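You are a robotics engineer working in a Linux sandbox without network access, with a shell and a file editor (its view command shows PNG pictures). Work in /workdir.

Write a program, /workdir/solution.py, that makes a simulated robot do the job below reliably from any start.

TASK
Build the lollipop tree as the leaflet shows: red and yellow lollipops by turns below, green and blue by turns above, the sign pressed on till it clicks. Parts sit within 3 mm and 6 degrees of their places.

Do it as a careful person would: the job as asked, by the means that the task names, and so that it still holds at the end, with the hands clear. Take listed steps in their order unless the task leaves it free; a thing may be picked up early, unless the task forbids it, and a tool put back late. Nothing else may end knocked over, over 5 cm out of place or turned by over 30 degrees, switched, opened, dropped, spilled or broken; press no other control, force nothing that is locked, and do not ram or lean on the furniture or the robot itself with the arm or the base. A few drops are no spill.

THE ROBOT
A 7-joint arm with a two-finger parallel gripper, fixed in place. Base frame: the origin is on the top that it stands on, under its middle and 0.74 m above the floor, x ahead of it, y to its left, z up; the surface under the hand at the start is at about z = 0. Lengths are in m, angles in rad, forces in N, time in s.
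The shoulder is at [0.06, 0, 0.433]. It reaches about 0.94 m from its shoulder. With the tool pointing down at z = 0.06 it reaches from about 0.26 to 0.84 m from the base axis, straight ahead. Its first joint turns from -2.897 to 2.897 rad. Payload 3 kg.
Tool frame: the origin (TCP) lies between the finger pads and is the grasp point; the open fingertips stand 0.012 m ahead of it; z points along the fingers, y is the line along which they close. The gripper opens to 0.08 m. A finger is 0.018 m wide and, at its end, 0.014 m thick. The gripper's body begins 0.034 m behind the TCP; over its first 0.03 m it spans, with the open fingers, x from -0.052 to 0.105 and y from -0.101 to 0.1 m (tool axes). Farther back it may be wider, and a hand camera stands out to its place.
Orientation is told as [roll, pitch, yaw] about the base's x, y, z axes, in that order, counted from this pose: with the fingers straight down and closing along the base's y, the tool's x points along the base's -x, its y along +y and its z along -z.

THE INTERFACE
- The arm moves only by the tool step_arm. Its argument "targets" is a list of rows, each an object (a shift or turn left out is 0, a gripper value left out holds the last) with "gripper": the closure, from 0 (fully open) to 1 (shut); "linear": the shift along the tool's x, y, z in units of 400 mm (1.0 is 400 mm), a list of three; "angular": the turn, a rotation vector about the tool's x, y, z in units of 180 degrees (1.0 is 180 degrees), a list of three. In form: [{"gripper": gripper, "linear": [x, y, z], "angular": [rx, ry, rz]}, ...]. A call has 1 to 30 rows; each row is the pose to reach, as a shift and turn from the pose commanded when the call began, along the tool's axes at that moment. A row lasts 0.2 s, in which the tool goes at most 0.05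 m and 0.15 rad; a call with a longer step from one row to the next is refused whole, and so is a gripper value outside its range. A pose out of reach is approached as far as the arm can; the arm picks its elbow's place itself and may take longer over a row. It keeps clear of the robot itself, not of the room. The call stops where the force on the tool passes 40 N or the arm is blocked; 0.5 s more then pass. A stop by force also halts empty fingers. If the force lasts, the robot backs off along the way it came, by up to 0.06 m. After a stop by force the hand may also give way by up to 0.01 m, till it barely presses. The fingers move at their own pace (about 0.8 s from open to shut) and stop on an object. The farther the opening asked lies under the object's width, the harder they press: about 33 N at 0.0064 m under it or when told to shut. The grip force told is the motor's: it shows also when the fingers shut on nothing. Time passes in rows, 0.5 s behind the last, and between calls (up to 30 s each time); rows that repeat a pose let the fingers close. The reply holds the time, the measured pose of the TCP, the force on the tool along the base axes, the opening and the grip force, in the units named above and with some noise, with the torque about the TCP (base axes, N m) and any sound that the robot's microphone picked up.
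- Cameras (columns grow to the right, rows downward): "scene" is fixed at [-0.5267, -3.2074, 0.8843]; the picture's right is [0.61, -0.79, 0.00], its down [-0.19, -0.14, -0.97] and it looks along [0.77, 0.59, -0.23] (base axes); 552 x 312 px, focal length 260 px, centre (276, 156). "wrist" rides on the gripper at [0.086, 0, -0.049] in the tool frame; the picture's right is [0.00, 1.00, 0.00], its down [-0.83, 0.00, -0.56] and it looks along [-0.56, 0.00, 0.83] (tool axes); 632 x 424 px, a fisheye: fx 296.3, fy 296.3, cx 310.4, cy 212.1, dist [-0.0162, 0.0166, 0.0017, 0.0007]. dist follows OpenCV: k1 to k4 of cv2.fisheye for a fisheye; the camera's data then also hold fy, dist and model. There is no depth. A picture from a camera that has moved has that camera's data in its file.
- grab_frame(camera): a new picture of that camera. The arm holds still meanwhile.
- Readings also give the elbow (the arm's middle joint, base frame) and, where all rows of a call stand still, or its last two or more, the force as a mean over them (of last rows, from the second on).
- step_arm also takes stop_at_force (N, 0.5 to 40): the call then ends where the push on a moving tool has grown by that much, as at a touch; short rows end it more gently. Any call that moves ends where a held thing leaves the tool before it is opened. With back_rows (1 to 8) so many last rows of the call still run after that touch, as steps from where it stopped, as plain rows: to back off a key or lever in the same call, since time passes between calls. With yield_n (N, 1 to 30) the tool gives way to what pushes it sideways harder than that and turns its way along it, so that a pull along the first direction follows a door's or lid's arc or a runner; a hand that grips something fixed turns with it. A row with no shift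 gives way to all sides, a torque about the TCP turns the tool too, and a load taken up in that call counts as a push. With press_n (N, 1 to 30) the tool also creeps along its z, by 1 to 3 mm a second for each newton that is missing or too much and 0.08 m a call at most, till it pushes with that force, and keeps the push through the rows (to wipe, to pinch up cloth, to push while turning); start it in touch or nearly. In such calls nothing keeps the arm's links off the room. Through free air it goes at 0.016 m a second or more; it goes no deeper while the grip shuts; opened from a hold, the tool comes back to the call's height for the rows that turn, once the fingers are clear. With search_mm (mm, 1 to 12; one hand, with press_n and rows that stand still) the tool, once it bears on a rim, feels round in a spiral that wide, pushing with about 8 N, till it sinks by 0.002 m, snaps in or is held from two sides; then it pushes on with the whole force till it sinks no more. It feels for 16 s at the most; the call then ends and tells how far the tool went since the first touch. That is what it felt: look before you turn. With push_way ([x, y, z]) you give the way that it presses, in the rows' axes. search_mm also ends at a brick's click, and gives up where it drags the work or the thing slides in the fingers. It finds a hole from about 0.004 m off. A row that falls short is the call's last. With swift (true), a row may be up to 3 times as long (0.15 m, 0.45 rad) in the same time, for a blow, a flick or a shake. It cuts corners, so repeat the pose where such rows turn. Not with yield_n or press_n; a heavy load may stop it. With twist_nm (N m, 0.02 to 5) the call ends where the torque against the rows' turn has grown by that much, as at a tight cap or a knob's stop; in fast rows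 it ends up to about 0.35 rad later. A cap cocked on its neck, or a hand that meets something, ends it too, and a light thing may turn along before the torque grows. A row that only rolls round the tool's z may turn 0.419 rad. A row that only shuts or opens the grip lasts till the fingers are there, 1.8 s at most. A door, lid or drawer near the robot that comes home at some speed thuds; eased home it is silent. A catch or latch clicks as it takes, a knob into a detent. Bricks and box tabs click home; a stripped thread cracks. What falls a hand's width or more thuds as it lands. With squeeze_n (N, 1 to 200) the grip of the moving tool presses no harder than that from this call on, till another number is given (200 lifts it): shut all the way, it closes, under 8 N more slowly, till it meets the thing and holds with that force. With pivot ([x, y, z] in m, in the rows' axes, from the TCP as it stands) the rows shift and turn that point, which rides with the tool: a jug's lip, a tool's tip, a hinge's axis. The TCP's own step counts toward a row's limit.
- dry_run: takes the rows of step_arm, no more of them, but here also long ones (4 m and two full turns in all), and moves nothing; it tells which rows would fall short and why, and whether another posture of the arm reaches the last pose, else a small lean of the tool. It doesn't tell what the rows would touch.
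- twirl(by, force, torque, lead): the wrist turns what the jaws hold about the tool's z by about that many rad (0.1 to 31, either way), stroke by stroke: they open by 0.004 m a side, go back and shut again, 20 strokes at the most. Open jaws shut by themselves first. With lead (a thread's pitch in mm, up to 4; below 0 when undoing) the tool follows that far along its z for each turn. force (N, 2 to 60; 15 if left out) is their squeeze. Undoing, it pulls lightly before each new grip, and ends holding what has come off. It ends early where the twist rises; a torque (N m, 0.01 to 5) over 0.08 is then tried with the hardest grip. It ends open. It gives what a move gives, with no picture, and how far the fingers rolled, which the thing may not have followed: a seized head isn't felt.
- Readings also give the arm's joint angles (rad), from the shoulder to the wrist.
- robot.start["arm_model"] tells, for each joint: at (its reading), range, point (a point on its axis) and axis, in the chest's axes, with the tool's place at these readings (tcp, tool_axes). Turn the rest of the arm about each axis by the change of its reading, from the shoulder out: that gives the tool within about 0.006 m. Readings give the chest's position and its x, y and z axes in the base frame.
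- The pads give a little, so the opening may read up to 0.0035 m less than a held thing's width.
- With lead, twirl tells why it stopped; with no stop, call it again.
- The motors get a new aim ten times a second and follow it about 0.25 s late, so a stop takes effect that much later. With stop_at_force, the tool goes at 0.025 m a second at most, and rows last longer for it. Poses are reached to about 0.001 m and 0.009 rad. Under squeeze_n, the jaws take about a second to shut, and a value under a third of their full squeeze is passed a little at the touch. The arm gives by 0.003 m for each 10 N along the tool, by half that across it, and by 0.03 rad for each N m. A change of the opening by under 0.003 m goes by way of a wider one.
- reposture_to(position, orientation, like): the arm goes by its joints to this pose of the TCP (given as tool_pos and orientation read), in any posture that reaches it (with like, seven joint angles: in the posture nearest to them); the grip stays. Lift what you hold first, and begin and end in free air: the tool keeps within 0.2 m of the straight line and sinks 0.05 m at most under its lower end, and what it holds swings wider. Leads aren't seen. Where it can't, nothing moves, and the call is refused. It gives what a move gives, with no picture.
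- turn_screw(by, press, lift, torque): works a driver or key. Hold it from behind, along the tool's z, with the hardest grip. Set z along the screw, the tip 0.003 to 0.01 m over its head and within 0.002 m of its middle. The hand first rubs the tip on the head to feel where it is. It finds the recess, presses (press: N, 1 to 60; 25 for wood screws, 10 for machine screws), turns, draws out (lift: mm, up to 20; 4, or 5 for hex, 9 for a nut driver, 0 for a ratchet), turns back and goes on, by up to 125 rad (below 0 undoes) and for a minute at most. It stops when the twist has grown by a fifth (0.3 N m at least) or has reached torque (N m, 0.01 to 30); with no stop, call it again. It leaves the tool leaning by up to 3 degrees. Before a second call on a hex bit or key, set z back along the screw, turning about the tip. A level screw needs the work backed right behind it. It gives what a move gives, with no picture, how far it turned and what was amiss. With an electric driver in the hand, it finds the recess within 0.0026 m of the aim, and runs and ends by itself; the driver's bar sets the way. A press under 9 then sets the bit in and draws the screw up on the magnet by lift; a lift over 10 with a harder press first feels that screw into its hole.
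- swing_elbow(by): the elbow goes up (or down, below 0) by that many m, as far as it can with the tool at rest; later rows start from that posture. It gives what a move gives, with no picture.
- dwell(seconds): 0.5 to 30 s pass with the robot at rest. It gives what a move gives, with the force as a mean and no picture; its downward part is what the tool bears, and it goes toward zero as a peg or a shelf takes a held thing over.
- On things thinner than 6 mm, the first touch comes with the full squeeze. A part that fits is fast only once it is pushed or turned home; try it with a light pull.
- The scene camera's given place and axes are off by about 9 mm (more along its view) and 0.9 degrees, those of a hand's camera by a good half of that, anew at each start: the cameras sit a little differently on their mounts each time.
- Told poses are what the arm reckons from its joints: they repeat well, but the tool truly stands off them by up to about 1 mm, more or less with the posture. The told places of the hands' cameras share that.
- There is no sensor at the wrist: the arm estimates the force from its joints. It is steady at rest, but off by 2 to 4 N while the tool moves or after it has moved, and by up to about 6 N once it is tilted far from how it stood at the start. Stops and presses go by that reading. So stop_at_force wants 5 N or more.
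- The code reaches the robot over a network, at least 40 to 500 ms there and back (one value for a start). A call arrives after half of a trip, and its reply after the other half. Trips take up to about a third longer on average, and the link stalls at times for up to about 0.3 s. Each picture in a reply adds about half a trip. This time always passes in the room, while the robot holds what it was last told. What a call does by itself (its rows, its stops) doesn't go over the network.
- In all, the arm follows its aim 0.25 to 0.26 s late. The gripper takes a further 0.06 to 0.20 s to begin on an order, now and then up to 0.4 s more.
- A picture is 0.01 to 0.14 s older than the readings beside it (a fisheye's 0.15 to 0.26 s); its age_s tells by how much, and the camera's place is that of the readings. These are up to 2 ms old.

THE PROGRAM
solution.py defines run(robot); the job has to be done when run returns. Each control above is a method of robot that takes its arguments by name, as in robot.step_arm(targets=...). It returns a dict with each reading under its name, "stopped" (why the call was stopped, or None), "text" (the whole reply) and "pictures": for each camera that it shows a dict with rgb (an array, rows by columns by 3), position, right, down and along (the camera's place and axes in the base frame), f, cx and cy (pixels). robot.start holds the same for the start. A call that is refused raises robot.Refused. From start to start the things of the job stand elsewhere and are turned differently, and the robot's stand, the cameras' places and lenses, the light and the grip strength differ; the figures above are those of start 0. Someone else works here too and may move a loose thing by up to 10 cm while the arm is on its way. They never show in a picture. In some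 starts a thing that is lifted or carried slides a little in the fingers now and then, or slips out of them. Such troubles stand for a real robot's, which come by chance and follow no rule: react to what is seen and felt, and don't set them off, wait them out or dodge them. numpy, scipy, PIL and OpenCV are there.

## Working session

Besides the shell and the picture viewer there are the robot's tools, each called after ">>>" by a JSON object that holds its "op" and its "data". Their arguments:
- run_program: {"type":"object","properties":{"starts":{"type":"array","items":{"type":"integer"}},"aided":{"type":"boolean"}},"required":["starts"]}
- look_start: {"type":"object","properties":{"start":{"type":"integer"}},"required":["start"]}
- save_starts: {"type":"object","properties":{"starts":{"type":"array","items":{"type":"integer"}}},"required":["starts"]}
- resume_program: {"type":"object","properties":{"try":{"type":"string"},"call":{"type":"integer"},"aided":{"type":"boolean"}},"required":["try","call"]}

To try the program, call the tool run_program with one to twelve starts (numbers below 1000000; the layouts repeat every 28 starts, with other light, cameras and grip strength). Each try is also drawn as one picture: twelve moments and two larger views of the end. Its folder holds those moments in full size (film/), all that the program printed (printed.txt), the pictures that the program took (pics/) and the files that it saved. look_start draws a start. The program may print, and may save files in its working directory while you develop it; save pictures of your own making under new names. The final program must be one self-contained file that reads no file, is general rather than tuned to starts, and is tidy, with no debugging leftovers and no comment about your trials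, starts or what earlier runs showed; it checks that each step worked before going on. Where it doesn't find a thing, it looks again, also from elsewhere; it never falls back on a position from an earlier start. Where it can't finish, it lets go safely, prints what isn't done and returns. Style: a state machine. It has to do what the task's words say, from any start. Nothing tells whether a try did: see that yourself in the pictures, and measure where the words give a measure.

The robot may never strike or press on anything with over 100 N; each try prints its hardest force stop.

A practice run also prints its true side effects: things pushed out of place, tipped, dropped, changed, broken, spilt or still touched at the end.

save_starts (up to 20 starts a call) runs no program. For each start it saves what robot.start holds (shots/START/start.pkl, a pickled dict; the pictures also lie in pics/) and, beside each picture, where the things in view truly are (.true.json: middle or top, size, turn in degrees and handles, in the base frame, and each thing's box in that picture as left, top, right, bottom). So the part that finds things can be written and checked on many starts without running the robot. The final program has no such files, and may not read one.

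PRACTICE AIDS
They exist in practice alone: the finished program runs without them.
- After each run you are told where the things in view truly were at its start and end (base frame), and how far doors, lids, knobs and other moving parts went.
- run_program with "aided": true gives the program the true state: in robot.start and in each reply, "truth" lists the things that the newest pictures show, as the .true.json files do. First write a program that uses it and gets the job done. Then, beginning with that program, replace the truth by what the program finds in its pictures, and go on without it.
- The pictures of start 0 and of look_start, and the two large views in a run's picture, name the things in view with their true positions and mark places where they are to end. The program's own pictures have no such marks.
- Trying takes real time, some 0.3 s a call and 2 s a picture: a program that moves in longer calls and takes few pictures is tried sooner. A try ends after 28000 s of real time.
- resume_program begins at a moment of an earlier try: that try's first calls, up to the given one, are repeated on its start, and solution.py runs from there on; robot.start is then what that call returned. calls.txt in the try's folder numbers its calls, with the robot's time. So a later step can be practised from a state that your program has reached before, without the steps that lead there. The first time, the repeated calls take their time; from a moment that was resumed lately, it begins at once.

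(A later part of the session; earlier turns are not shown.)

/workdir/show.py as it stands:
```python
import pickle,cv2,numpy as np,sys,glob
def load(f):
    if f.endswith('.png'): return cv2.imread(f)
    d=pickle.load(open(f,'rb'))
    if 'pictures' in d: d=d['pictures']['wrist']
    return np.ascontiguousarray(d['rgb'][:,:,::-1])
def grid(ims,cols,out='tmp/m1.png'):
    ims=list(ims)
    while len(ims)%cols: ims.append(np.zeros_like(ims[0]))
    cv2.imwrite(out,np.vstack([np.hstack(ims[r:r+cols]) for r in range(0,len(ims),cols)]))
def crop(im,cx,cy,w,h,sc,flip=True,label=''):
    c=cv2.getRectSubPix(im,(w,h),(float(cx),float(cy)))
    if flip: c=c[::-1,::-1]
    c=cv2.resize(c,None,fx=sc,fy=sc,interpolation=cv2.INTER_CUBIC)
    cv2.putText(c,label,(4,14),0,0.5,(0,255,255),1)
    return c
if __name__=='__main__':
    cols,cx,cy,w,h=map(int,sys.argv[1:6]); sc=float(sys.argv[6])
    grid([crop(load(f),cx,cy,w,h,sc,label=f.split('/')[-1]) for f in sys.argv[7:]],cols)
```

View /workdir/tmp/m1.png

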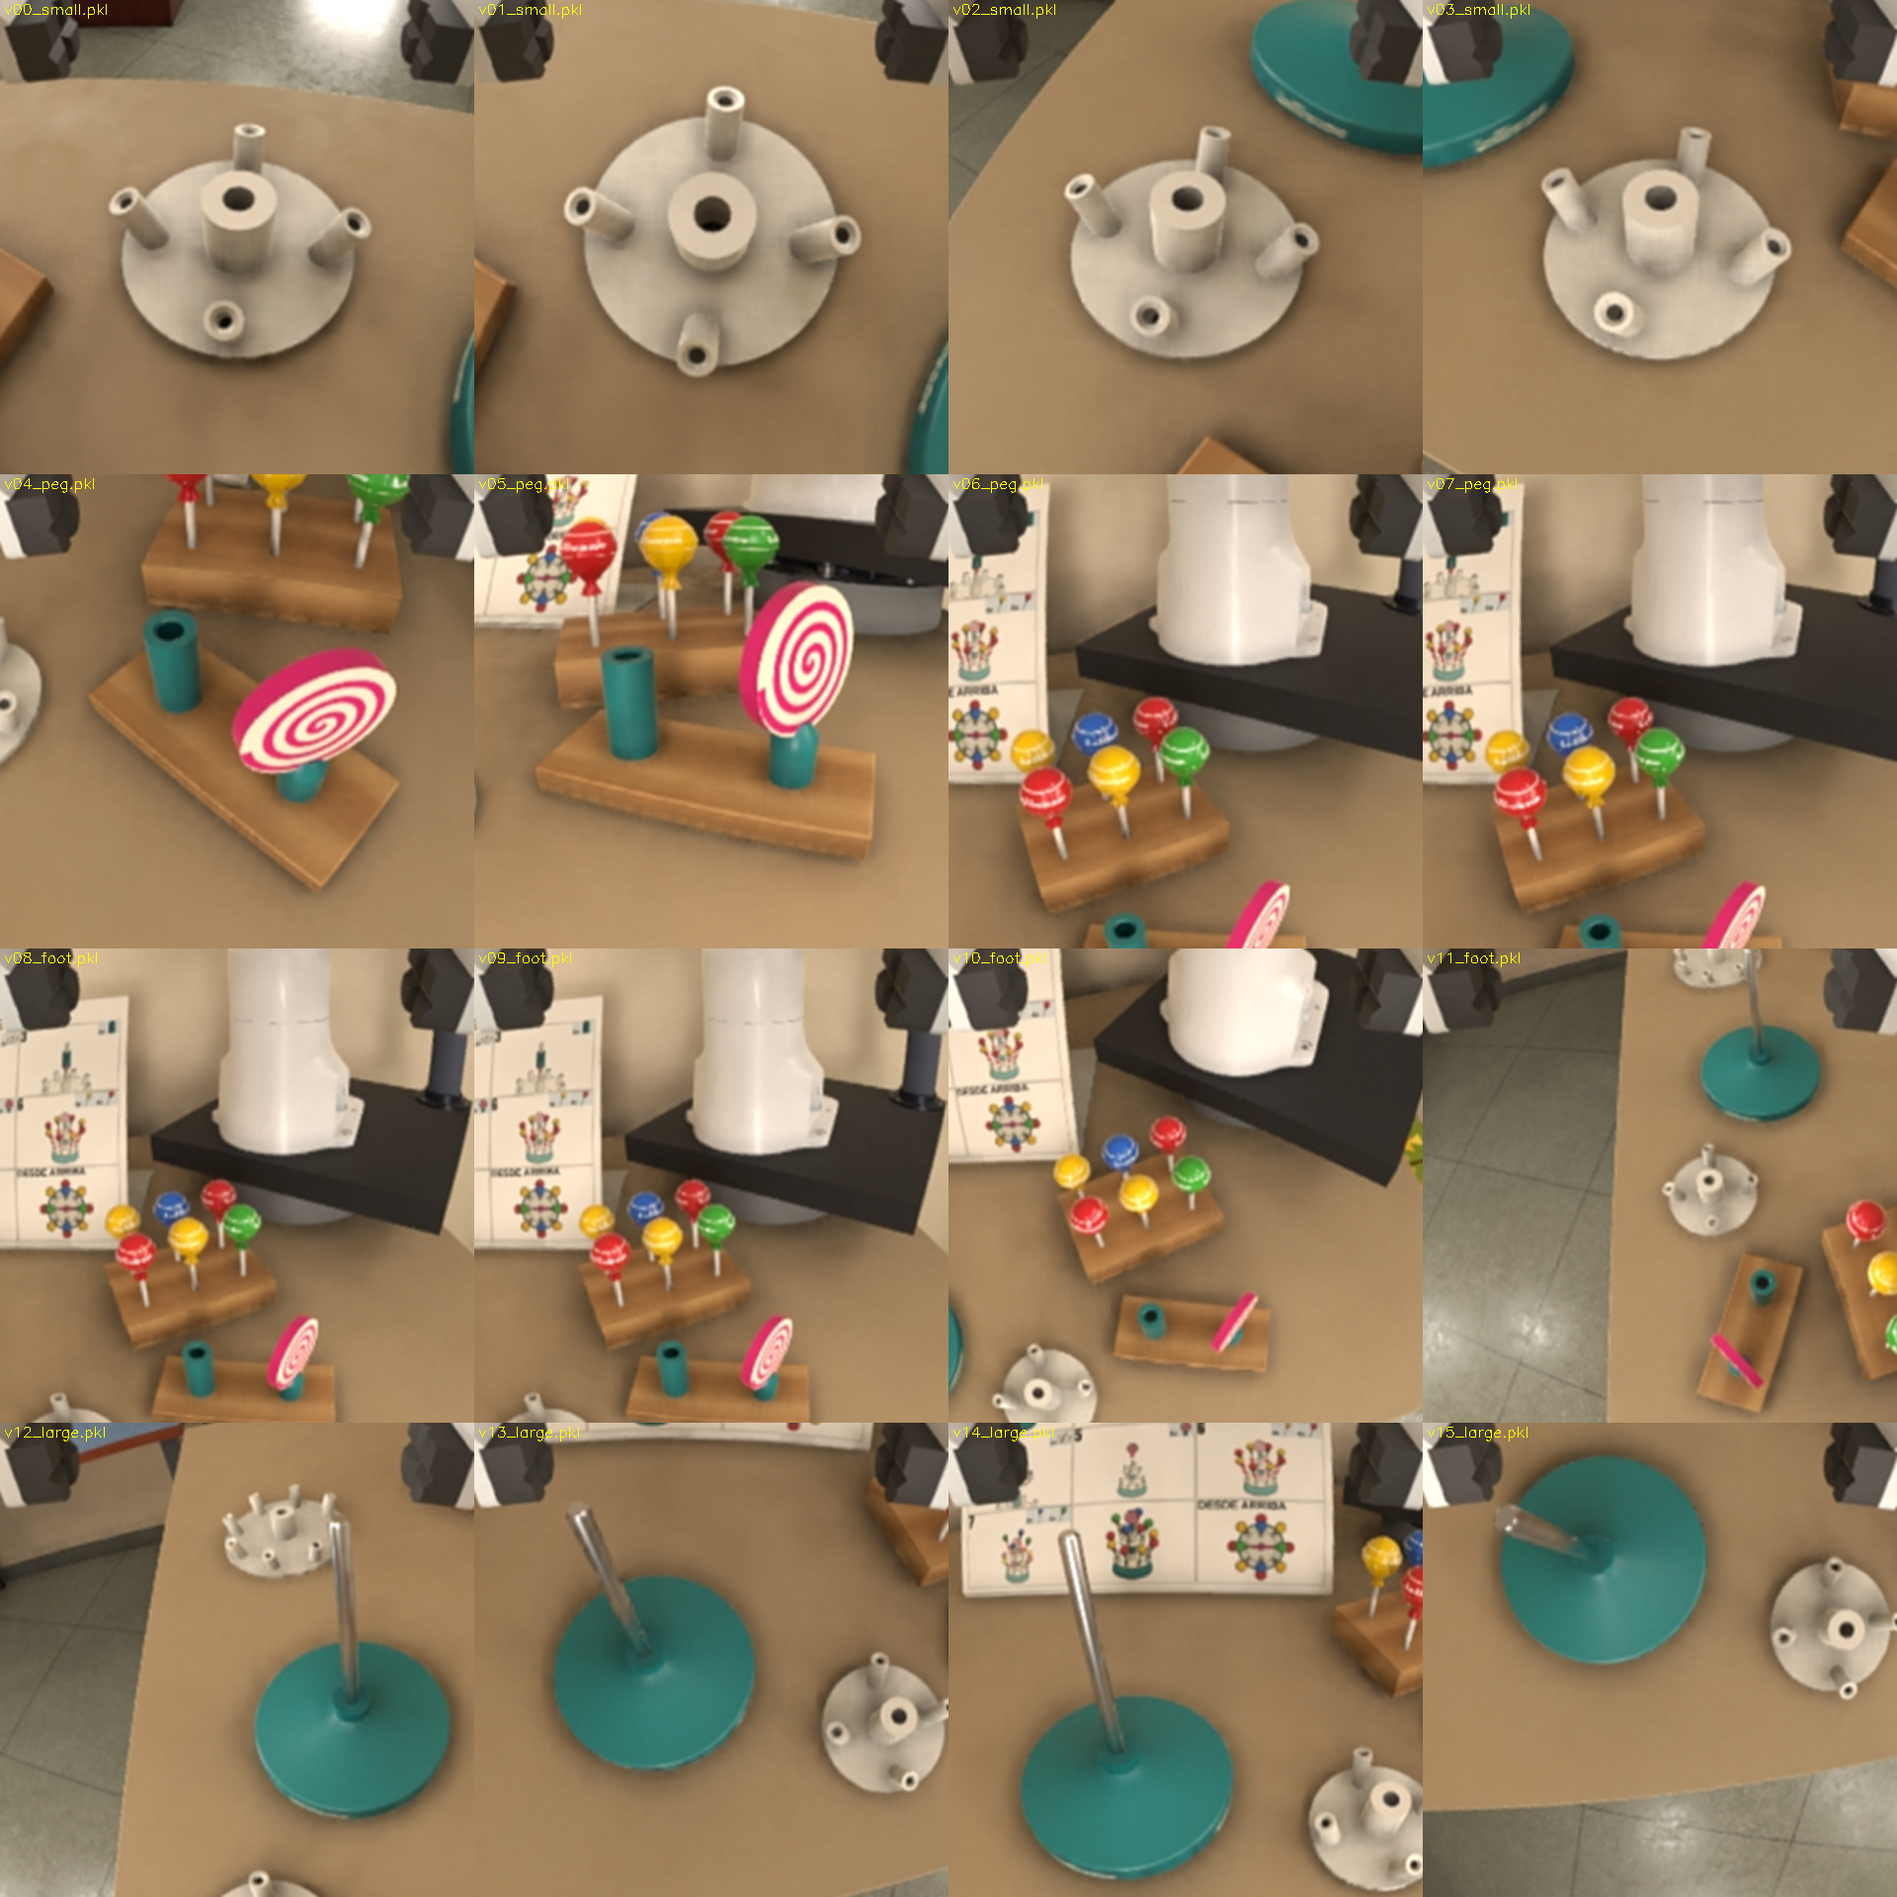

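```bash
cd /workdir; python3 - <<'EOF'
import pickle,glob
for f in sorted(glob.glob('runs/005_start2/v*.pkl')):
    d=pickle.load(open(f,'rb'))
    print(f[-14:],d['tool_pos'],d['orientation'],d['joint angles'],d['contact_force'],[ (k,d[k]) for k in d if k not in ('stopped','text','clock','tool_pos','orientation','contact_force','moment','finger_gap','grip_force','joint angles','elbow','chest position','chest axes','truth','pictures','taken')])
import numpy as np
for s in [0,1,6,10]:
    d=pickle.load(open(f'shots/{s}/start.pkl','rb'))
    print(d['chest position'],d['chest axes'],d['arm_model']['point'][0],d['arm_model']['range'][6])
    w=d['pictures']['wrist']; print(w['f'],w['fy'],w['cx'],w['cy'],w['dist'],w['rgb'].shape)
EOF
```

```text
/v00_small.pkl [0.4639, 0.0249, 0.109] [-0.002, -0.002, 0.9] [-0.072, 0.408, 0.068, 2.641, -0.29, 0.094, -0.62] [-0.7, -0.8, 0.2] [('mean force', [-0.95, -0.82, 0.31]), ("joints allow a turn about the tool's z of", [3.84, -3.665])]
/v01_small.pkl [0.4898, 0.0564, 0.0861] [-0.002, 0.394, 0.895] [0.284, 0.555, -0.093, 2.328, -0.365, 0.599, -0.361] [-1.4, -0.6, 0.5] [('mean force', [-1.49, -0.72, 0.44]), ("joints allow a turn about the tool's z of", [3.316, -3.665])]
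/v02_small.pkl [0.4617, 0.0364, 0.1092] [-0.002, -0.002, -0.503] [0.208, 0.405, -0.063, 2.646, 0.239, 0.093, 0.415] [-1.0, 0.6, 0.1] [('mean force', [-1.08, 0.68, 0.23]), ("joints allow a turn about the tool's z of", [2.269, -5.061])]
/v03_small.pkl [0.4738, 0.0405, 0.1093] [-0.002, -0.002, -2.002] [-1.819, -0.843, 2.162, 2.477, 1.433, 0.675, 1.148] [-0.7, -0.7, 0.0] [('mean force', [-0.83, -0.5, -0.06]), ("joints allow a turn about the tool's z of", [0.873, -5.236])]
t2/v04_peg.pkl [0.3518, 0.1287, 0.1404] [-0.002, -0.002, -2.002] [-0.913, -1.312, 1.864, 2.793, 1.754, 1.229, 1.447] [-1.3, -0.9, 1.0] [('mean force', [-1.46, -1.04, 0.86]), ("joints allow a turn about the tool's z of", [0.524, -5.061])]
t2/v05_peg.pkl [0.3908, 0.1566, 0.1217] [-0.004, -0.503, -2.4] [-1.189, -1.484, 1.862, 2.346, 1.264, 1.532, 2.07] [-1.6, -0.2, 2.3] [('mean force', [-1.68, -0.33, 2.18]), ("joints allow a turn about the tool's z of", [0.0, -6.283])]
t2/v06_peg.pkl [0.3719, 0.1361, 0.2658] [0.042, -0.454, -2.633] [-1.124, -1.723, 1.454, 2.457, 1.155, 1.974, 2.068] [-0.5, 1.2, 1.3] [('mean force', [-0.45, 1.28, 1.25]), ("joints allow a turn about the tool's z of", [0.0, -6.283])]
t2/v07_peg.pkl [0.3714, 0.135, 0.2656] [0.042, -0.454, -2.633] [-1.122, -1.723, 1.454, 2.461, 1.154, 1.974, 2.066] [-0.2, 0.6, 2.1] [('mean force', [-0.1, 0.5, 2.07]), ("joints allow a turn about the tool's z of", [0.0, -6.283])]
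2/v08_foot.pkl [0.4438, 0.1742, 0.3176] [0.033, -0.457, -2.621] [-1.37, -1.724, 1.312, 2.15, 1.127, 2.105, 2.075] [-1.4, 0.0, 1.2] [('mean force', [-1.41, 0.04, 1.3]), ("joints allow a turn about the tool's z of", [0.0, -6.283])]
2/v09_foot.pkl [0.4438, 0.1742, 0.3176] [0.033, -0.457, -2.621] [-1.37, -1.724, 1.312, 2.15, 1.127, 2.105, 2.075] [-1.1, 0.1, 1.3] [('mean force', [-1.03, 0.13, 1.29]), ("joints allow a turn about the tool's z of", [0.0, -6.283])]
2/v10_foot.pkl [0.3563, 0.1242, 0.3824] [0.028, 0.04, -2.601] [-0.897, -1.606, 1.058, 2.735, 1.129, 1.754, 2.07] [0.0, -0.2, 0.3] [('mean force', [0.01, -0.28, 0.25]), ("joints allow a turn about the tool's z of", [0.0, -1.047])]
2/v11_foot.pkl [0.357, 0.1053, 0.3795] [0.227, 0.11, -0.766] [-0.869, -1.388, 0.956, 2.831, 1.175, 1.642, 0.169] [0.1, -2.2, 0.3] [('mean force', [0.09, -2.26, 0.37]), ("joints allow a turn about the tool's z of", [1.92, -0.349])]
/v12_large.pkl [0.4944, -0.0522, 0.2666] [0.228, -0.082, -0.808] [-1.581, -0.916, 1.511, 2.606, 1.435, 1.018, -0.298] [-0.7, 0.3, 0.7] [('mean force', [-0.82, 0.06, 0.87]), ("joints allow a turn about the tool's z of", [2.269, -3.665])]
/v13_large.pkl [0.5251, -0.0633, 0.2464] [0.054, 0.235, -2.494] [-1.728, -1.215, 1.588, 2.501, 1.618, 1.264, 1.372] [-0.4, -0.5, 1.1] [('mean force', [-0.47, -0.2, 0.97]), ("joints allow a turn about the tool's z of", [0.698, -5.061])]
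/v14_large.pkl [0.5618, -0.037, 0.2417] [0.059, -0.262, -2.523] [-1.805, -1.382, 1.627, 2.161, 1.173, 1.405, 1.752] [-0.9, 0.1, 0.8] [('mean force', [-0.78, 0.22, 0.86]), ("joints allow a turn about the tool's z of", [0.349, -6.109])]
/v15_large.pkl [0.4918, -0.0893, 0.2292] [0.077, 0.731, -2.454] [-1.88, -1.002, 1.635, 2.704, 2.049, 1.398, 0.866] [-1.3, -0.9, 0.4] [('mean force', [-1.22, -0.75, 0.12]), ("joints allow a turn about the tool's z of", [1.222, -4.712])]
[0.0001, -0.0, 0.4331] [[1.0, 0.0, 0.0], [0.0, 1.0, 0.0], [0.0, 0.0, 1.0]] [0.06, 0.0, 0.0] [-3.64774, 2.07694]
296.3 296.3 310.4 212.1 [-0.0162  0.0166  0.0017  0.0007] (424, 632, 3)
[-0.0001, 0.0001, 0.4331] [[1.0, 0.0002, 0.0], [-0.0002, 1.0, 0.0], [0.0, 0.0, 1.0]] [0.06, 0.0, 0.0] [-3.64774, 2.07694]
296.3 296.3 310.4 212.1 [-0.0162  0.0166  0.0017  0.0007] (424, 632, 3)
[-0.0001, 0.0001, 0.4329] [[1.0, 0.0, 0.0], [0.0, 1.0, 0.0], [0.0, 0.0, 1.0]] [0.06, 0.0, 0.0] [-3.64774, 2.07694]
296.3 296.3 310.4 212.1 [-0.0162  0.0166  0.0017  0.0007] (424, 632, 3)
[-0.0001, -0.0001, 0.433] [[1.0, -0.0002, 0.0], [0.0002, 1.0, 0.0], [0.0, 0.0, 1.0]] [0.06, 0.0, 0.0] [-3.64774, 2.07694]
296.3 296.3 310.4 212.1 [-0.0162  0.0166  0.0017  0.0007] (424, 632, 3)
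```

```bash
mkdir -p /workdir/src; cd /workdir; cat > src/10_geometry.py <<'EOF'
# ---------------------------------------------------------------- geometry

UP = np.array([0.0, 0.0, 1.0])
TOOL_DOWN = np.diag([-1.0, 1.0, -1.0])


def unit(v):
    v = np.asarray(v, float)
    return v / np.maximum(np.linalg.norm(v, axis=-1, keepdims=True), 1e-12)


def norm(v):
    return np.linalg.norm(v, axis=-1)


def wrap(angle, period=2 * np.pi):
    return (angle + period / 2) % period - period / 2


def turn(rotvec):
    return Rotation.from_rotvec(np.array(rotvec, float)).as_matrix()


def turn_of(matrix):
    return Rotation.from_matrix(matrix).as_rotvec()


def heading(angle):
    angle = np.asarray(angle, float)
    return np.stack([np.cos(angle), np.sin(angle), np.zeros_like(angle)], -1)


def bearing(v):
    return np.arctan2(v[..., 1], v[..., 0])


def turn_onto(a, b):
    """The smallest rotation that takes direction a to direction b."""
    axis = np.cross(a, b)
    return turn(unit(axis) * np.arctan2(norm(axis), np.dot(a, b)))


class Pose:
    """A rigid frame: axes R and origin p."""

    def __init__(self, R=None, p=(0.0, 0.0, 0.0)):
        self.R = np.eye(3) if R is None else np.array(R, float)
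        self.p = np.array(p, float)

    def __matmul__(self, other):
        return Pose(self.R @ other.R, self.R @ other.p + self.p)

    def __call__(self, points):
        return np.asarray(points, float) @ self.R.T + self.p

    def inverse(self):
        return Pose(self.R.T, -self.R.T @ self.p)

    def shifted(self, shift):
        return Pose(self.R, self.p + shift)

    def nudged(self, twist):
        """Shifted by twist[:3] and turned by twist[3:], both along its own axes."""
        return self @ Pose(turn(twist[3:]), twist[:3])

    def towards(self, other, share):
        return Pose(self.R @ turn(share * turn_of(self.R.T @ other.R)), self.p + share * (other.p - self.p))

    def gap_to(self, other):
        return norm(other.p - self.p), norm(turn_of(self.R.T @ other.R))

    @property
    def axis(self):
        return self.R[:, 2]

    @property
    def yaw(self):
        return bearing(self.R[:, 0])


def upright(position, yaw=0.0):
    return Pose(turn(UP * yaw), position)


def tool_axes(yaw, pitch=0.0, roll=0.0):
    """Tool axes with the camera facing the heading yaw; pitch swings the fingers that way."""
    return turn(UP * yaw) @ turn([roll, 0, 0]) @ turn([0, -pitch, 0]) @ TOOL_DOWN
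EOF
cat > src/20_kinematics.py <<'EOF'
# ---------------------------------------------------------------- kinematics

class Kinematics:
    """Forward and inverse kinematics of the arm, for many postures at once."""

    def __init__(self, start):
        model = start['arm_model']
        chest = Pose(np.array(start['chest axes']).T, start['chest position'])
        self.zero = np.array(model['at'])
        self.low, self.high = np.array(model['range']).T
        self.points = chest(model['point'])
        self.axes = unit(np.array(model['axis']) @ chest.R.T)
        u, _, vt = np.linalg.svd(np.array(model['tool_axes']).T)
        self.tool = chest @ Pose(u @ vt, model['tcp'])
        self.skew = np.cross(np.eye(3)[None], self.axes[:, None])

    def forward(self, q):
        """Tool axes, tool places, joint points and joint axes for postures q (n x 7)."""
        change = np.atleast_2d(q) - self.zero
        n = len(change)
        R, p = np.tile(np.eye(3), (n, 1, 1)), np.zeros((n, 3))
        points, axes = np.empty((n, 7, 3)), np.empty((n, 7, 3))
        for j, K in enumerate(self.skew):
            points[:, j], axes[:, j] = R @ self.points[j] + p, R @ self.axes[j]
            angle = change[:, j, None, None]
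            R = R @ (np.eye(3) + np.sin(angle) * K + (1 - np.cos(angle)) * (K @ K))
            p = points[:, j] - R @ self.points[j]
        return R @ self.tool.R, R @ self.tool.p + p, points, axes

    def natural(self, R, p):
        """Elbow-up postures from which to solve for these tool poses."""
        wrist = p - 0.2 * R[:, :, 2]
        q = np.tile([0.0, 0.3, 0.0, 2.1, 0.0, 0.75, 0.0], (len(p), 1))
        q[:, 0] = bearing(wrist - self.points[0])
        middle = (self.low[6] + self.high[6]) / 2
        q[:, 6] = middle + wrap(q[:, 0] - bearing(R[:, :, 1]) + np.pi / 2 - middle)
        return q

    def inverse(self, poses, seeds=None, margin=0.08, rounds=40):
        """Postures for the tool poses, and which of them were reached inside the joint limits."""
        R, p = np.array([t.R for t in poses]), np.array([t.p for t in poses])
        low, high = self.low + margin, self.high - margin
        q = np.clip(self.natural(R, p) if seeds is None else np.array(seeds, float), low, high)
        for k in range(rounds + 1):
            Rq, pq, points, axes = self.forward(q)
            error = np.hstack([p - pq, 0.3 * turn_of(R @ Rq.transpose(0, 2, 1))])
            if k == rounds:
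                return q, norm(error) < 5e-4
            J = np.concatenate([np.cross(axes, pq[:, None] - points), 0.3 * axes], 2).transpose(0, 2, 1)
            pull = 0.5 * (np.maximum(low + 0.35 - q, 0) - np.maximum(q - high + 0.35, 0))
            pull[:, [2, 4]] -= [0.3, 0.1] * q[:, [2, 4]]
            pull *= k < rounds - 8
            free = np.ones_like(q)
            for _ in range(2):
                Jf, wish = J * free[:, None], pull * free
                rest = error - (Jf @ wish[..., None])[..., 0]
                gain = np.linalg.solve(Jf @ Jf.transpose(0, 2, 1) + 2e-4 * np.eye(6), rest[..., None])
                step = wish + (Jf.transpose(0, 2, 1) @ gain)[..., 0]
                free = free * ~(((q <= low) & (step < 0)) | ((q >= high) & (step > 0)))
            step *= np.minimum(1, 0.4 / np.maximum(np.abs(step).max(1, keepdims=True), 1e-9))
            q = np.clip(q + step, low, high)
EOF
cat > src/00_head.py <<'EOF'
"""Builds the lollipop tree."""

import cv2
import numpy as np
from scipy import ndimage
from scipy.optimize import least_squares
from scipy.spatial.transform import Rotation
EOF
cat src/00_head.py src/10_geometry.py src/20_kinematics.py > core.py
python3 - <<'EOF'
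from core import *
import pickle,glob,time
st=pickle.load(open('shots/2/start.pkl','rb'))
K=Kinematics(st)
for f in sorted(glob.glob('runs/005_start2/v*.pkl'))[:16:2]:
    d=pickle.load(open(f,'rb'))
    R,p,_,_=K.forward(d['joint angles'])
    Rm=Rotation.from_euler('xyz',d['orientation']).as_matrix()@TOOL_DOWN
    w=d['pictures']['wrist']; C=Pose(np.array([w['right'],w['down'],w['along']]).T,w['position'])
    M=Pose(Rm,d['tool_pos']).inverse()@C
    print((p[0]-d['tool_pos']).round(4),turn_of(R[0].T@Rm).round(4),M.p.round(4),M.R[:,2].round(4))
for z in [0.05,0.1,0.25]:
  for pitch in [-0.5,-0.25,0,0.25,0.5,0.75]:
    rs=np.arange(0.14,1.1,0.01)
    t=time.time()
    q,ok=K.inverse([Pose(tool_axes(0,pitch),[r,0,z]) for r in rs])
    print(z,pitch,rs[ok].min().round(2),rs[ok].max().round(2),ok.sum(),round(time.time()-t,3))
q,ok=K.inverse([Pose(tool_axes(y,0.4),np.array([0.5,0,0.12])-0.09*heading(y)) for y in np.arange(-3.14,3.14,0.3)])
for y,a,b in zip(np.arange(-3.14,3.14,0.3),q,ok): print(round(y,2),a.round(2),b)
EOF
```

```text
[ 0.0005 -0.0004  0.0003] [-0.0006  0.0001 -0.0007] [ 0.0853  0.0001 -0.0487] [-0.563  -0.0012  0.8265]
[0.0005 0.0001 0.0003] [0.0003 0.0004 0.0002] [ 0.086   0.0007 -0.0487] [-0.5624 -0.      0.8268]
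[-0.0002 -0.0008  0.0001] [ 0.0007  0.0015 -0.002 ] [ 0.0863 -0.     -0.0489] [-5.621e-01 -1.000e-04  8.270e-01]
[0.0006 0.0004 0.    ] [-0.001  -0.0007 -0.0003] [ 0.0867 -0.0003 -0.0488] [-0.5615 -0.0034  0.8275]
[0.0003 0.0007 0.0003] [-0.0007  0.0001 -0.0001] [ 0.0865 -0.0004 -0.0488] [-0.5624 -0.0028  0.8268]
[0.0004 0.0004 0.0002] [ 0.0008 -0.0011  0.0011] [ 0.0863 -0.0001 -0.0485] [-0.5621 -0.001   0.8272]
[0.0002 0.0004 0.0003] [ 0.0018  0.0003 -0.0009] [ 0.0862  0.0001 -0.0485] [-5.631e-01 -6.000e-04  8.265e-01]
[-0.0001 -0.0003 -0.    ] [-0.0014 -0.0004 -0.0029] [ 0.0866 -0.0001 -0.049 ] [-0.5617 -0.0021  0.8274]
0.05 -0.5 0.14 0.74 61 0.03
0.05 -0.25 0.21 0.79 59 0.029
0.05 0 0.31 0.84 54 0.03
0.05 0.25 0.45 0.88 44 0.029
0.05 0.5 0.62 0.91 30 0.03
0.05 0.75 0.77 0.92 16 0.029
0.1 -0.5 0.21 0.74 54 0.029
0.1 -0.25 0.14 0.8 65 0.03
0.1 0 0.19 0.85 56 0.03
0.1 0.25 0.41 0.89 49 0.029
0.1 0.5 0.59 0.92 34 0.029
0.1 0.75 0.75 0.94 20 0.029
0.25 -0.5 0.23 0.75 51 0.029
0.25 -0.25 0.29 0.81 52 0.029
0.25 0 0.35 0.86 51 0.029
0.25 0.25 0.39 0.91 52 0.029
0.25 0.5 0.33 0.95 57 0.029
0.25 0.75 0.64 0.97 34 0.029
-3.14 [ 0.    0.67 -0.    1.93 -0.    0.94 -3.14] True
-2.84 [ 0.06  0.65  0.02  1.95 -0.12  0.93 -3.28] True
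-2.54 [ 0.07  0.63  0.07  2.02 -0.28  0.88 -3.38] True
-2.24 [ 0.09  0.58  0.11  2.11 -0.44  0.82 -3.49] True
-1.94 [ 1.14  0.77 -0.8   2.24  0.4   0.66  2.  ] True
-1.64 [ 1.12  0.64 -0.73  2.4   0.16  0.44  1.94] True
-1.34 [ 1.19  0.6  -0.76  2.56  0.07  0.23  1.77] True
-1.04 [ 1.24  0.6  -0.77  2.7   0.15  0.    1.45] True
-0.74 [ 1.04  0.55 -0.53  2.8   0.48 -0.27  0.86] True
-0.44 [ 0.87  0.55 -0.56  2.9   0.04 -0.5   0.82] False
-0.14 [ 0.41  0.42 -0.29  2.92 -0.   -0.5   0.3 ] False
0.16 [-0.46  0.43  0.32  2.92 -0.   -0.5  -0.34] False
0.46 [-0.82  0.53  0.48  2.89 -0.15 -0.5  -0.75] False
0.76 [-0.15  0.35  0.03  2.6   1.8   0.3  -2.65] True
1.06 [-0.37  0.38  0.18  2.56  1.31  0.33 -2.55] True
1.36 [-0.46  0.42  0.21  2.48  0.88  0.41 -2.47] True
1.66 [-0.43  0.47  0.16  2.36  0.6   0.54 -2.5 ] True
1.96 [-0.36  0.53  0.11  2.23  0.42  0.67 -2.59] True
2.26 [-0.28  0.58  0.08  2.11  0.29  0.79 -2.71] True
2.56 [-0.19  0.63  0.05  2.02  0.18  0.87 -2.85] True
2.86 [-0.09  0.66  0.02  1.95  0.08  0.93 -3.  ] True
```

```bash
cd /workdir; cat > lib1.py <<'EOF'
import pickle,time
CAM=np.array([0.086,0,-0.049]); ALONG=np.array([-0.5636,0,0.826])
def look_pose(target,dist,yaw,pitch,roll=0):
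    R=tool_axes(yaw,pitch,roll)
    return Pose(R,np.array(target)-R@ALONG*dist-R@CAM)
class A:
    def __init__(s,robot):
        s.r=robot; s.last=robot.start; s.K=Kinematics(robot.start); s.aim=s.meas(); s.k=0
    def meas(s): return Pose(Rotation.from_euler('xyz',s.last['orientation']).as_matrix()@TOOL_DOWN,s.last['tool_pos'])
    def row(s,T,grip=None):
        D=s.aim.inverse()@T
        r={'linear':(D.p/0.4).tolist(),'angular':(turn_of(D.R)/np.pi).tolist()}
        if grip is not None: r['gripper']=grip
        return r
    def line(s,T,grip=None,step=0.04,hold=0,**kw):
        d,a=s.aim.gap_to(T); n=max(1,int(np.ceil(max(d/step,a/0.14))))
        P=[s.aim.towards(T,k/n) for k in range(1,n+1)]+[T]*hold
        for i in range(0,len(P),30):
            s.last=s.r.step_arm(targets=[s.row(t,grip) for t in P[i:i+30]],**kw)
            if s.last['stopped'] or s.meas().gap_to(P[i:i+30][-1])[0]>0.005:
                print('STOP',s.last['text']); s.aim=s.meas(); return False
            s.aim=P[i:i+30][-1]
        return True
    def jump(s,T,seed=None):
        q,ok=s.K.inverse([T],seed)
        if not ok[0]: print('no ik',T.p); return False
        t0=s.last['clock']
        try:
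            s.last=s.r.reposture_to(position=T.p.tolist(),orientation=Rotation.from_matrix(T.R@TOOL_DOWN.T).as_euler('xyz').tolist(),like=q[0].tolist())
        except s.r.Refused as e:
            print('refused',e); return False
        s.aim=T
        print('jump dt',round(s.last['clock']-t0,1),'dq',(np.array(s.last['joint angles'])-q[0]).round(2),'err',np.round(s.meas().gap_to(T),4),s.last['stopped'])
        return True
    def snap(s,name):
        st=dict(s.last); st.update(s.r.grab_frame(camera='wrist')); st['aimR']=s.aim.R; st['aimp']=s.aim.p
        pickle.dump(st,open(f'v{s.k:02d}_{name}.pkl','wb')); s.k+=1
        return st
    def view(s,name,t,d,yaw,pitch,via=0.33,roll=0):
        T=look_pose(t,d,yaw,pitch,roll)
        if not s.K.inverse([T])[1][0]: print('no ik',name,s.k); return
        if via:
            s.line(s.aim.shifted(UP*max(0,via-s.aim.p[2])))
            if not s.jump(T.shifted(UP*max(0,via-T.p[2]))): return
        s.line(T,hold=3)
        return s.snap(name)
EOF
cat core.py lib1.py > solution.py; cat >> solution.py <<'EOF'
def run(robot):
    a=A(robot)
    F=np.array([0.531,-0.127,0.1])
    a.view('foot',F,0.3,0.0,-0.2)
    print(a.last['text'])
    for i in range(4):
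        w=robot.grab_frame(camera='wrist')['pictures']['wrist']; print(w['position'],w['along'])
    for y in [1.0,2.0,3.0,-1.5]:
        a.view('foot',F,0.26,y,0.0)
    a.view('foot',F,0.22,-2.0+6.28-0.9,0.7)
    a.view('foot',F,0.22,-1.6,0.6)
    a.view('foot',[0.531,-0.127,0.185],0.13,-1.5,0.3)
    a.view('foot',[0.531,-0.127,0.185],0.13,0.8,0.0)
    L=[0.725,-0.277,0.017]
    a.view('large',L,0.18,-0.4,0.0)
    a.view('large',L,0.17,-1.9,0.0)
    a.view('large',L,0.17,-1.9,0.4,0)
    a.view('large',L,0.17,1.0,-0.5)
    a.view('large',L,0.17,1.0,0.1,0)
    P=[0.345,0.115,0.045]
    a.view('peg',P,0.16,-1.7,0.0)
    a.view('peg',P,0.16,2.0,0.0)
    a.view('peg',P,0.16,3.3,0.5)
    a.view('peg',P,0.16,3.3,-0.4,0)
    S=[0.47,0.032,0.017]
    a.view('small',S,0.16,3.3,0.6)
    a.view('small',S,0.16,2.5,-0.3)
    a.view('small',S,0.16,0.5,-0.3)
    B=[0.6,-0.5,0.07]
    a.view('block',B,0.18,-1.4,0.3)
    a.view('block',B,0.2,0.0,0.0)
    a.view('block',B,0.2,2.5,0.3)
    a.line(a.aim.shifted(UP*0.2))
EOF
```

```text
(no output)
```

>>> {"op": "run_program", "data": {"starts": [2]}}

```text
start 2: the program ran to its end; ended at 163 s after 89 calls; force stops 0; side effects: none; picture: runs/006_start2/film.png
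truly, at the start (base frame, m): tree foot middle [0.531, -0.127, 0.093], turned 154.0 degrees; large lollipop middle [0.638, -0.536, 0.055], turned 105.0 degrees; large lollipop middle [0.28, 0.022, 0.055], turned -174.0 degrees; large lollipop middle [0.577, -0.502, 0.055], turned -175.0 degrees; large lollipop middle [0.291, -0.045, 0.055], turned -94.0 degrees; large lollipop middle [0.212, 0.009, 0.055], turned -54.0 degrees; large lollipop middle [0.613, -0.443, 0.055], turned -55.0 degrees; large lollipop middle [0.32, -0.004, 0.055], turned 26.0 degrees; large lollipop middle [0.589, -0.549, 0.055], turned 25.0 degrees; large tier middle [0.725, -0.277, 0.017], turned 163.0 degrees; large lollipop middle [0.24, 0.051, 0.055], turned 146.0 degrees; large lollipop middle [0.625, -0.491, 0.055], turned 145.0 degrees; large lollipop middle [0.565, -0.456, 0.055], turned -175.0 degrees; large lollipop middle [0.252, -0.018, 0.055], turned -94.0 degrees; small tier middle [0.47, 0.032, 0.017], turned 135.0 degrees; spacer tube middle [0.36, 0.082, 0.034], turned 114.0 degrees
truly, at the end (base frame, m): tree foot middle [0.531, -0.127, 0.093], turned 154.0 degrees; large lollipop middle [0.638, -0.536, 0.055], turned 105.0 degrees; large lollipop middle [0.28, 0.022, 0.055], turned -174.0 degrees; large lollipop middle [0.577, -0.502, 0.055], turned -175.0 degrees; large lollipop middle [0.291, -0.045, 0.055], turned -94.0 degrees; large lollipop middle [0.212, 0.009, 0.055], turned -54.0 degrees; large lollipop middle [0.613, -0.443, 0.055], turned -55.0 degrees; large lollipop middle [0.32, -0.004, 0.055], turned 26.0 degrees; large lollipop middle [0.589, -0.549, 0.055], turned 25.0 degrees; large tier middle [0.725, -0.277, 0.017], turned 163.0 degrees;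 large lollipop middle [0.24, 0.051, 0.055], turned 146.0 degrees; large lollipop middle [0.625, -0.491, 0.055], turned 145.0 degrees; large lollipop middle [0.565, -0.456, 0.055], turned -175.0 degrees; large lollipop middle [0.252, -0.018, 0.055], turned -94.0 degrees; small tier middle [0.47, 0.032, 0.017], turned 135.0 degrees; spacer tube middle [0.36, 0.082, 0.034], turned 114.0 degrees
jump dt 2.2 dq [-0.04 -0.    0.03  0.    0.   -0.   -0.  ] err [0.001  0.0027] None
clock: 5.4
tool_pos: [0.4889, -0.1268, 0.3114]
orientation: [-0.002, 0.199, -0.002]
contact_force: [-1.6, -0.6, 0.4]
mean force: [-1.71, -0.33, 0.75]
moment: [0.06, -0.15, 0.07]
finger_gap: 0.08
grip_force: 0.1
joint angles: [-0.305, -0.024, 0.035, 2.4, -0.065, 0.958, -0.227]
elbow: [0.1322, -0.0201, 0.7511]
joints allow a turn about the tool's z of: [2.269, -3.316]
chest position: [0.0002, 0.0001, 0.4331]
chest axes: [[1.0, 0.0, 0.0], [0.0, 1.0, 0.0], [0.0, 0.0, 1.0]]
[ 0.4146 -0.1262  0.3762] [ 0.3882 -0.0016 -0.9216]
[ 0.4145 -0.1262  0.3762] [ 0.3881 -0.0016 -0.9216]
[ 0.4145 -0.1262  0.3762] [ 0.3881 -0.0016 -0.9216]
[ 0.4145 -0.1262  0.3762] [ 0.3882 -0.0016 -0.9216]
jump dt 2.4 dq [ 0.07  0.   -0.07 -0.   -0.01  0.    0.01] err [0.0005 0.0028] None
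jump dt 2.2 dq [ 0.07  0.   -0.07 -0.    0.01  0.   -0.01] err [0.0004 0.0063] None
jump dt 2.1 dq [-0.02  0.    0.02 -0.01 -0.01  0.01  0.  ] err [0.0009 0.0067] None
jump dt 7.0 dq [-0.03 -0.    0.03  0.    0.   -0.   -0.  ] err [0.0005 0.0036] None
jump dt 7.2 dq [-0.03  0.    0.05 -0.   -0.02  0.01  0.02] err [0.0002 0.0041] None
jump dt 7.6 dq [-0.    0.03  0.   -0.    0.03  0.   -0.02] err [0.0003 0.0034] None
jump dt 4.1 dq [ 0.12 -0.   -0.12 -0.   -0.    0.    0.  ] err [0.0007 0.0058] None
jump dt 4.5 dq [ 0.09 -0.   -0.09  0.    0.   -0.   -0.  ] err [0.0007 0.0051] None
jump dt 2.2 dq [ 0.01  0.   -0.02 -0.    0.01 -0.   -0.  ] err [0.0011 0.005 ] None
jump dt 2.9 dq [-0.01  0.    0.01 -0.   -0.01  0.    0.01] err [0.0005 0.0022] None
jump dt 4.7 dq [ 0.    0.    0.   -0.01 -0.    0.   -0.  ] err [0.0002 0.0045] None
jump dt 5.3 dq [-0.02 -0.    0.02  0.    0.01 -0.   -0.01] err [0.0002 0.0041] None
jump dt 5.6 dq [ 0.02 -0.   -0.02  0.   -0.02 -0.    0.01] err [0.0002 0.0036] None
jump dt 2.7 dq [ 0.04 -0.   -0.04  0.   -0.   -0.    0.  ] err [0.0003 0.0036] None
no ik peg 17
jump dt 1.8 dq [ 0.    0.   -0.   -0.   -0.   -0.    0.01] err [0.0003 0.0043] None
jump dt 2.4 dq [-0.01  0.    0.01 -0.    0.01  0.   -0.  ] err [0.0003 0.0048] None
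jump dt 3.2 dq [-0.09 -0.    0.09 -0.    0.01  0.   -0.  ] err [0.0004 0.0041] None
jump dt 2.4 dq [ 0.01  0.   -0.01 -0.    0.01  0.   -0.  ] err [0.0008 0.0036] None
jump dt 3.1 dq [ 0. -0. -0.  0. -0.  0. -0.] err [0.0004 0.0067] None
no ik block 22
```

```bash
cd /workdir; python3 - <<'EOF'
from core import *
import pickle,glob
for f in sorted(glob.glob('runs/006_start2/v*.pkl')):
    d=pickle.load(open(f,'rb'))
    A=Pose(d['aimR'],d['aimp'])
    Rm=Rotation.from_euler('xyz',d['orientation']).as_matrix()@TOOL_DOWN
    w=d['pictures']['wrist']; C=Pose(np.array([w['right'],w['down'],w['along']]).T,w['position'])
    M=Pose(Rm,d['tool_pos']).inverse()@C
    print(f[-14:],'aim err',((d['tool_pos']-A.p)*1000).round(1),(1000*turn_of(A.R.T@Rm)).round(1),'mount',(M.p*1000).round(1),M.R[:,2].round(4),d['mean force'])
EOF
python3 show.py 4 310 212 280 280 1.6 runs/006_start2/v0[5-9]*.pkl runs/006_start2/v1[0-2,4,6,7]*.pkl runs/006_start2/v20*.pkl
```

```text
2/v00_foot.pkl aim err [-0.2  0.2  0.1] [ 1.6 -1.   2. ] mount [ 85.6   0.4 -48.8] [-5.627e-01  7.000e-04  8.267e-01] [-1.71, -0.33, 0.75]
2/v01_foot.pkl aim err [ 0.1  0.2 -0.1] [-0.  2.  3.] mount [ 85.4  -0.1 -48.7] [-5.630e-01 -7.000e-04  8.265e-01] [-1.6, 0.34, 0.5]
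2/v02_foot.pkl aim err [-0.4  0.5 -0.1] [-0. -2. -4.] mount [ 86.   -0.5 -48.7] [-0.5624 -0.0024  0.8269] [-0.76, -1.07, 0.67]
2/v03_foot.pkl aim err [ 0.6 -0.1  0.2] [-2. -5. -0.] mount [ 85.8  -0.5 -48.6] [-5.617e-01 -7.000e-04  8.273e-01] [-0.09, -1.14, 0.45]
2/v04_foot.pkl aim err [-0.2  0.1  0.3] [-0. -2. -5.] mount [ 86.3   0.3 -48.7] [-0.5626 -0.0012  0.8267] [-1.02, -0.43, -0.04]
2/v05_foot.pkl aim err [ 0.1 -0.4 -0.2] [-0.6 -0.   5.2] mount [ 86.3  -0.8 -49.1] [-5.621e-01 -5.000e-04  8.270e-01] [-0.47, 1.95, 0.62]
2/v06_foot.pkl aim err [ 0.1  0.  -0.2] [0.6 1.  0.8] mount [ 86.4  -0.2 -48.7] [-0.5621 -0.0016  0.827 ] [-0.97, 0.26, 1.26]
2/v07_foot.pkl aim err [-0.  -0.3  0.3] [-3.2  1.  -3.8] mount [ 86.4   0.3 -49. ] [-0.5608 -0.0016  0.828 ] [-1.02, -0.23, 1.05]
2/v08_foot.pkl aim err [-0.2 -0.3  0. ] [ 0. -2.  1.] mount [ 85.2  -0.1 -48.8] [-5.626e-01 -7.000e-04  8.267e-01] [-0.79, 0.28, 0.1]
/v09_large.pkl aim err [ 0.4 -0.2 -0.1] [ 0. -2.  2.] mount [ 86.1   0.6 -49. ] [-5.625e-01 -5.000e-04  8.268e-01] [0.25, -0.97, 0.73]
/v10_large.pkl aim err [-0.5 -0.3  0.1] [ 2. -0. -1.] mount [ 86.7   0.4 -48.8] [-5.622e-01 -1.000e-04  8.270e-01] [-1.26, -1.06, 0.25]
/v11_large.pkl aim err [ 0.4 -0.6  0.3] [-3.2  4.  -2.8] mount [ 86.7  -0.1 -48.9] [-0.5625 -0.0023  0.8268] [-1.61, -0.1, 1.0]
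/v12_large.pkl aim err [ 0.2 -0.2 -0.1] [-0.  5.  0.] mount [ 85.3  -0.1 -49.1] [-5.633e-01  1.000e-04  8.263e-01] [-1.62, 0.47, 0.98]
/v13_large.pkl aim err [ 0.  -0.4  0.1] [ 2.8 -3.  -2. ] mount [ 85.4   0.  -48.7] [-0.5625 -0.0013  0.8267] [-0.05, -0.75, -0.04]
t2/v14_peg.pkl aim err [0.1 0.2 0.1] [-1. -4. -0.] mount [ 86.3   0.2 -48.6] [-5.609e-01 -4.000e-04  8.278e-01] [-0.77, -0.25, -0.27]
t2/v15_peg.pkl aim err [-0.  -0.6 -0.2] [ 0.  0. -2.] mount [ 85.6  -0.5 -48.8] [-0.5625 -0.0022  0.8268] [-0.53, -1.53, 1.27]
t2/v16_peg.pkl aim err [0.4 0.1 0.4] [0.9 1.  1.6] mount [ 86.3  -0.1 -48.8] [-0.5616 -0.0014  0.8274] [-0.57, 0.58, 0.91]
/v17_small.pkl aim err [0.  0.2 0.1] [0.8 3.  5.6] mount [ 86.3  -0.5 -49. ] [-5.624e-01 -1.000e-04  8.269e-01] [-0.55, -0.14, 0.26]
/v18_small.pkl aim err [ 0.1  0.2 -0.4] [-2.3 -2.   1. ] mount [ 86.   -0.4 -48.7] [-0.5623 -0.0016  0.8269] [-0.13, -1.37, 0.09]
/v19_small.pkl aim err [-0.2  0.   0. ] [-2.3 -0.   1. ] mount [ 85.6   0.4 -48.8] [-5.626e-01 -7.000e-04  8.268e-01] [-0.86, -0.9, 2.0]
/v20_block.pkl aim err [0.1 0.2 0.2] [ 2.  0. -0.] mount [ 86.4   0.3 -48.8] [-5.628e-01 -3.000e-04  8.266e-01] [-1.19, -0.56, 0.71]
/v21_block.pkl aim err [ 0.1 -0.1  0.1] [ 4.  2. -3.] mount [ 85.8   0.4 -48.6] [-0.5627  0.      0.8266] [-1.09, -0.58, 0.08]
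```

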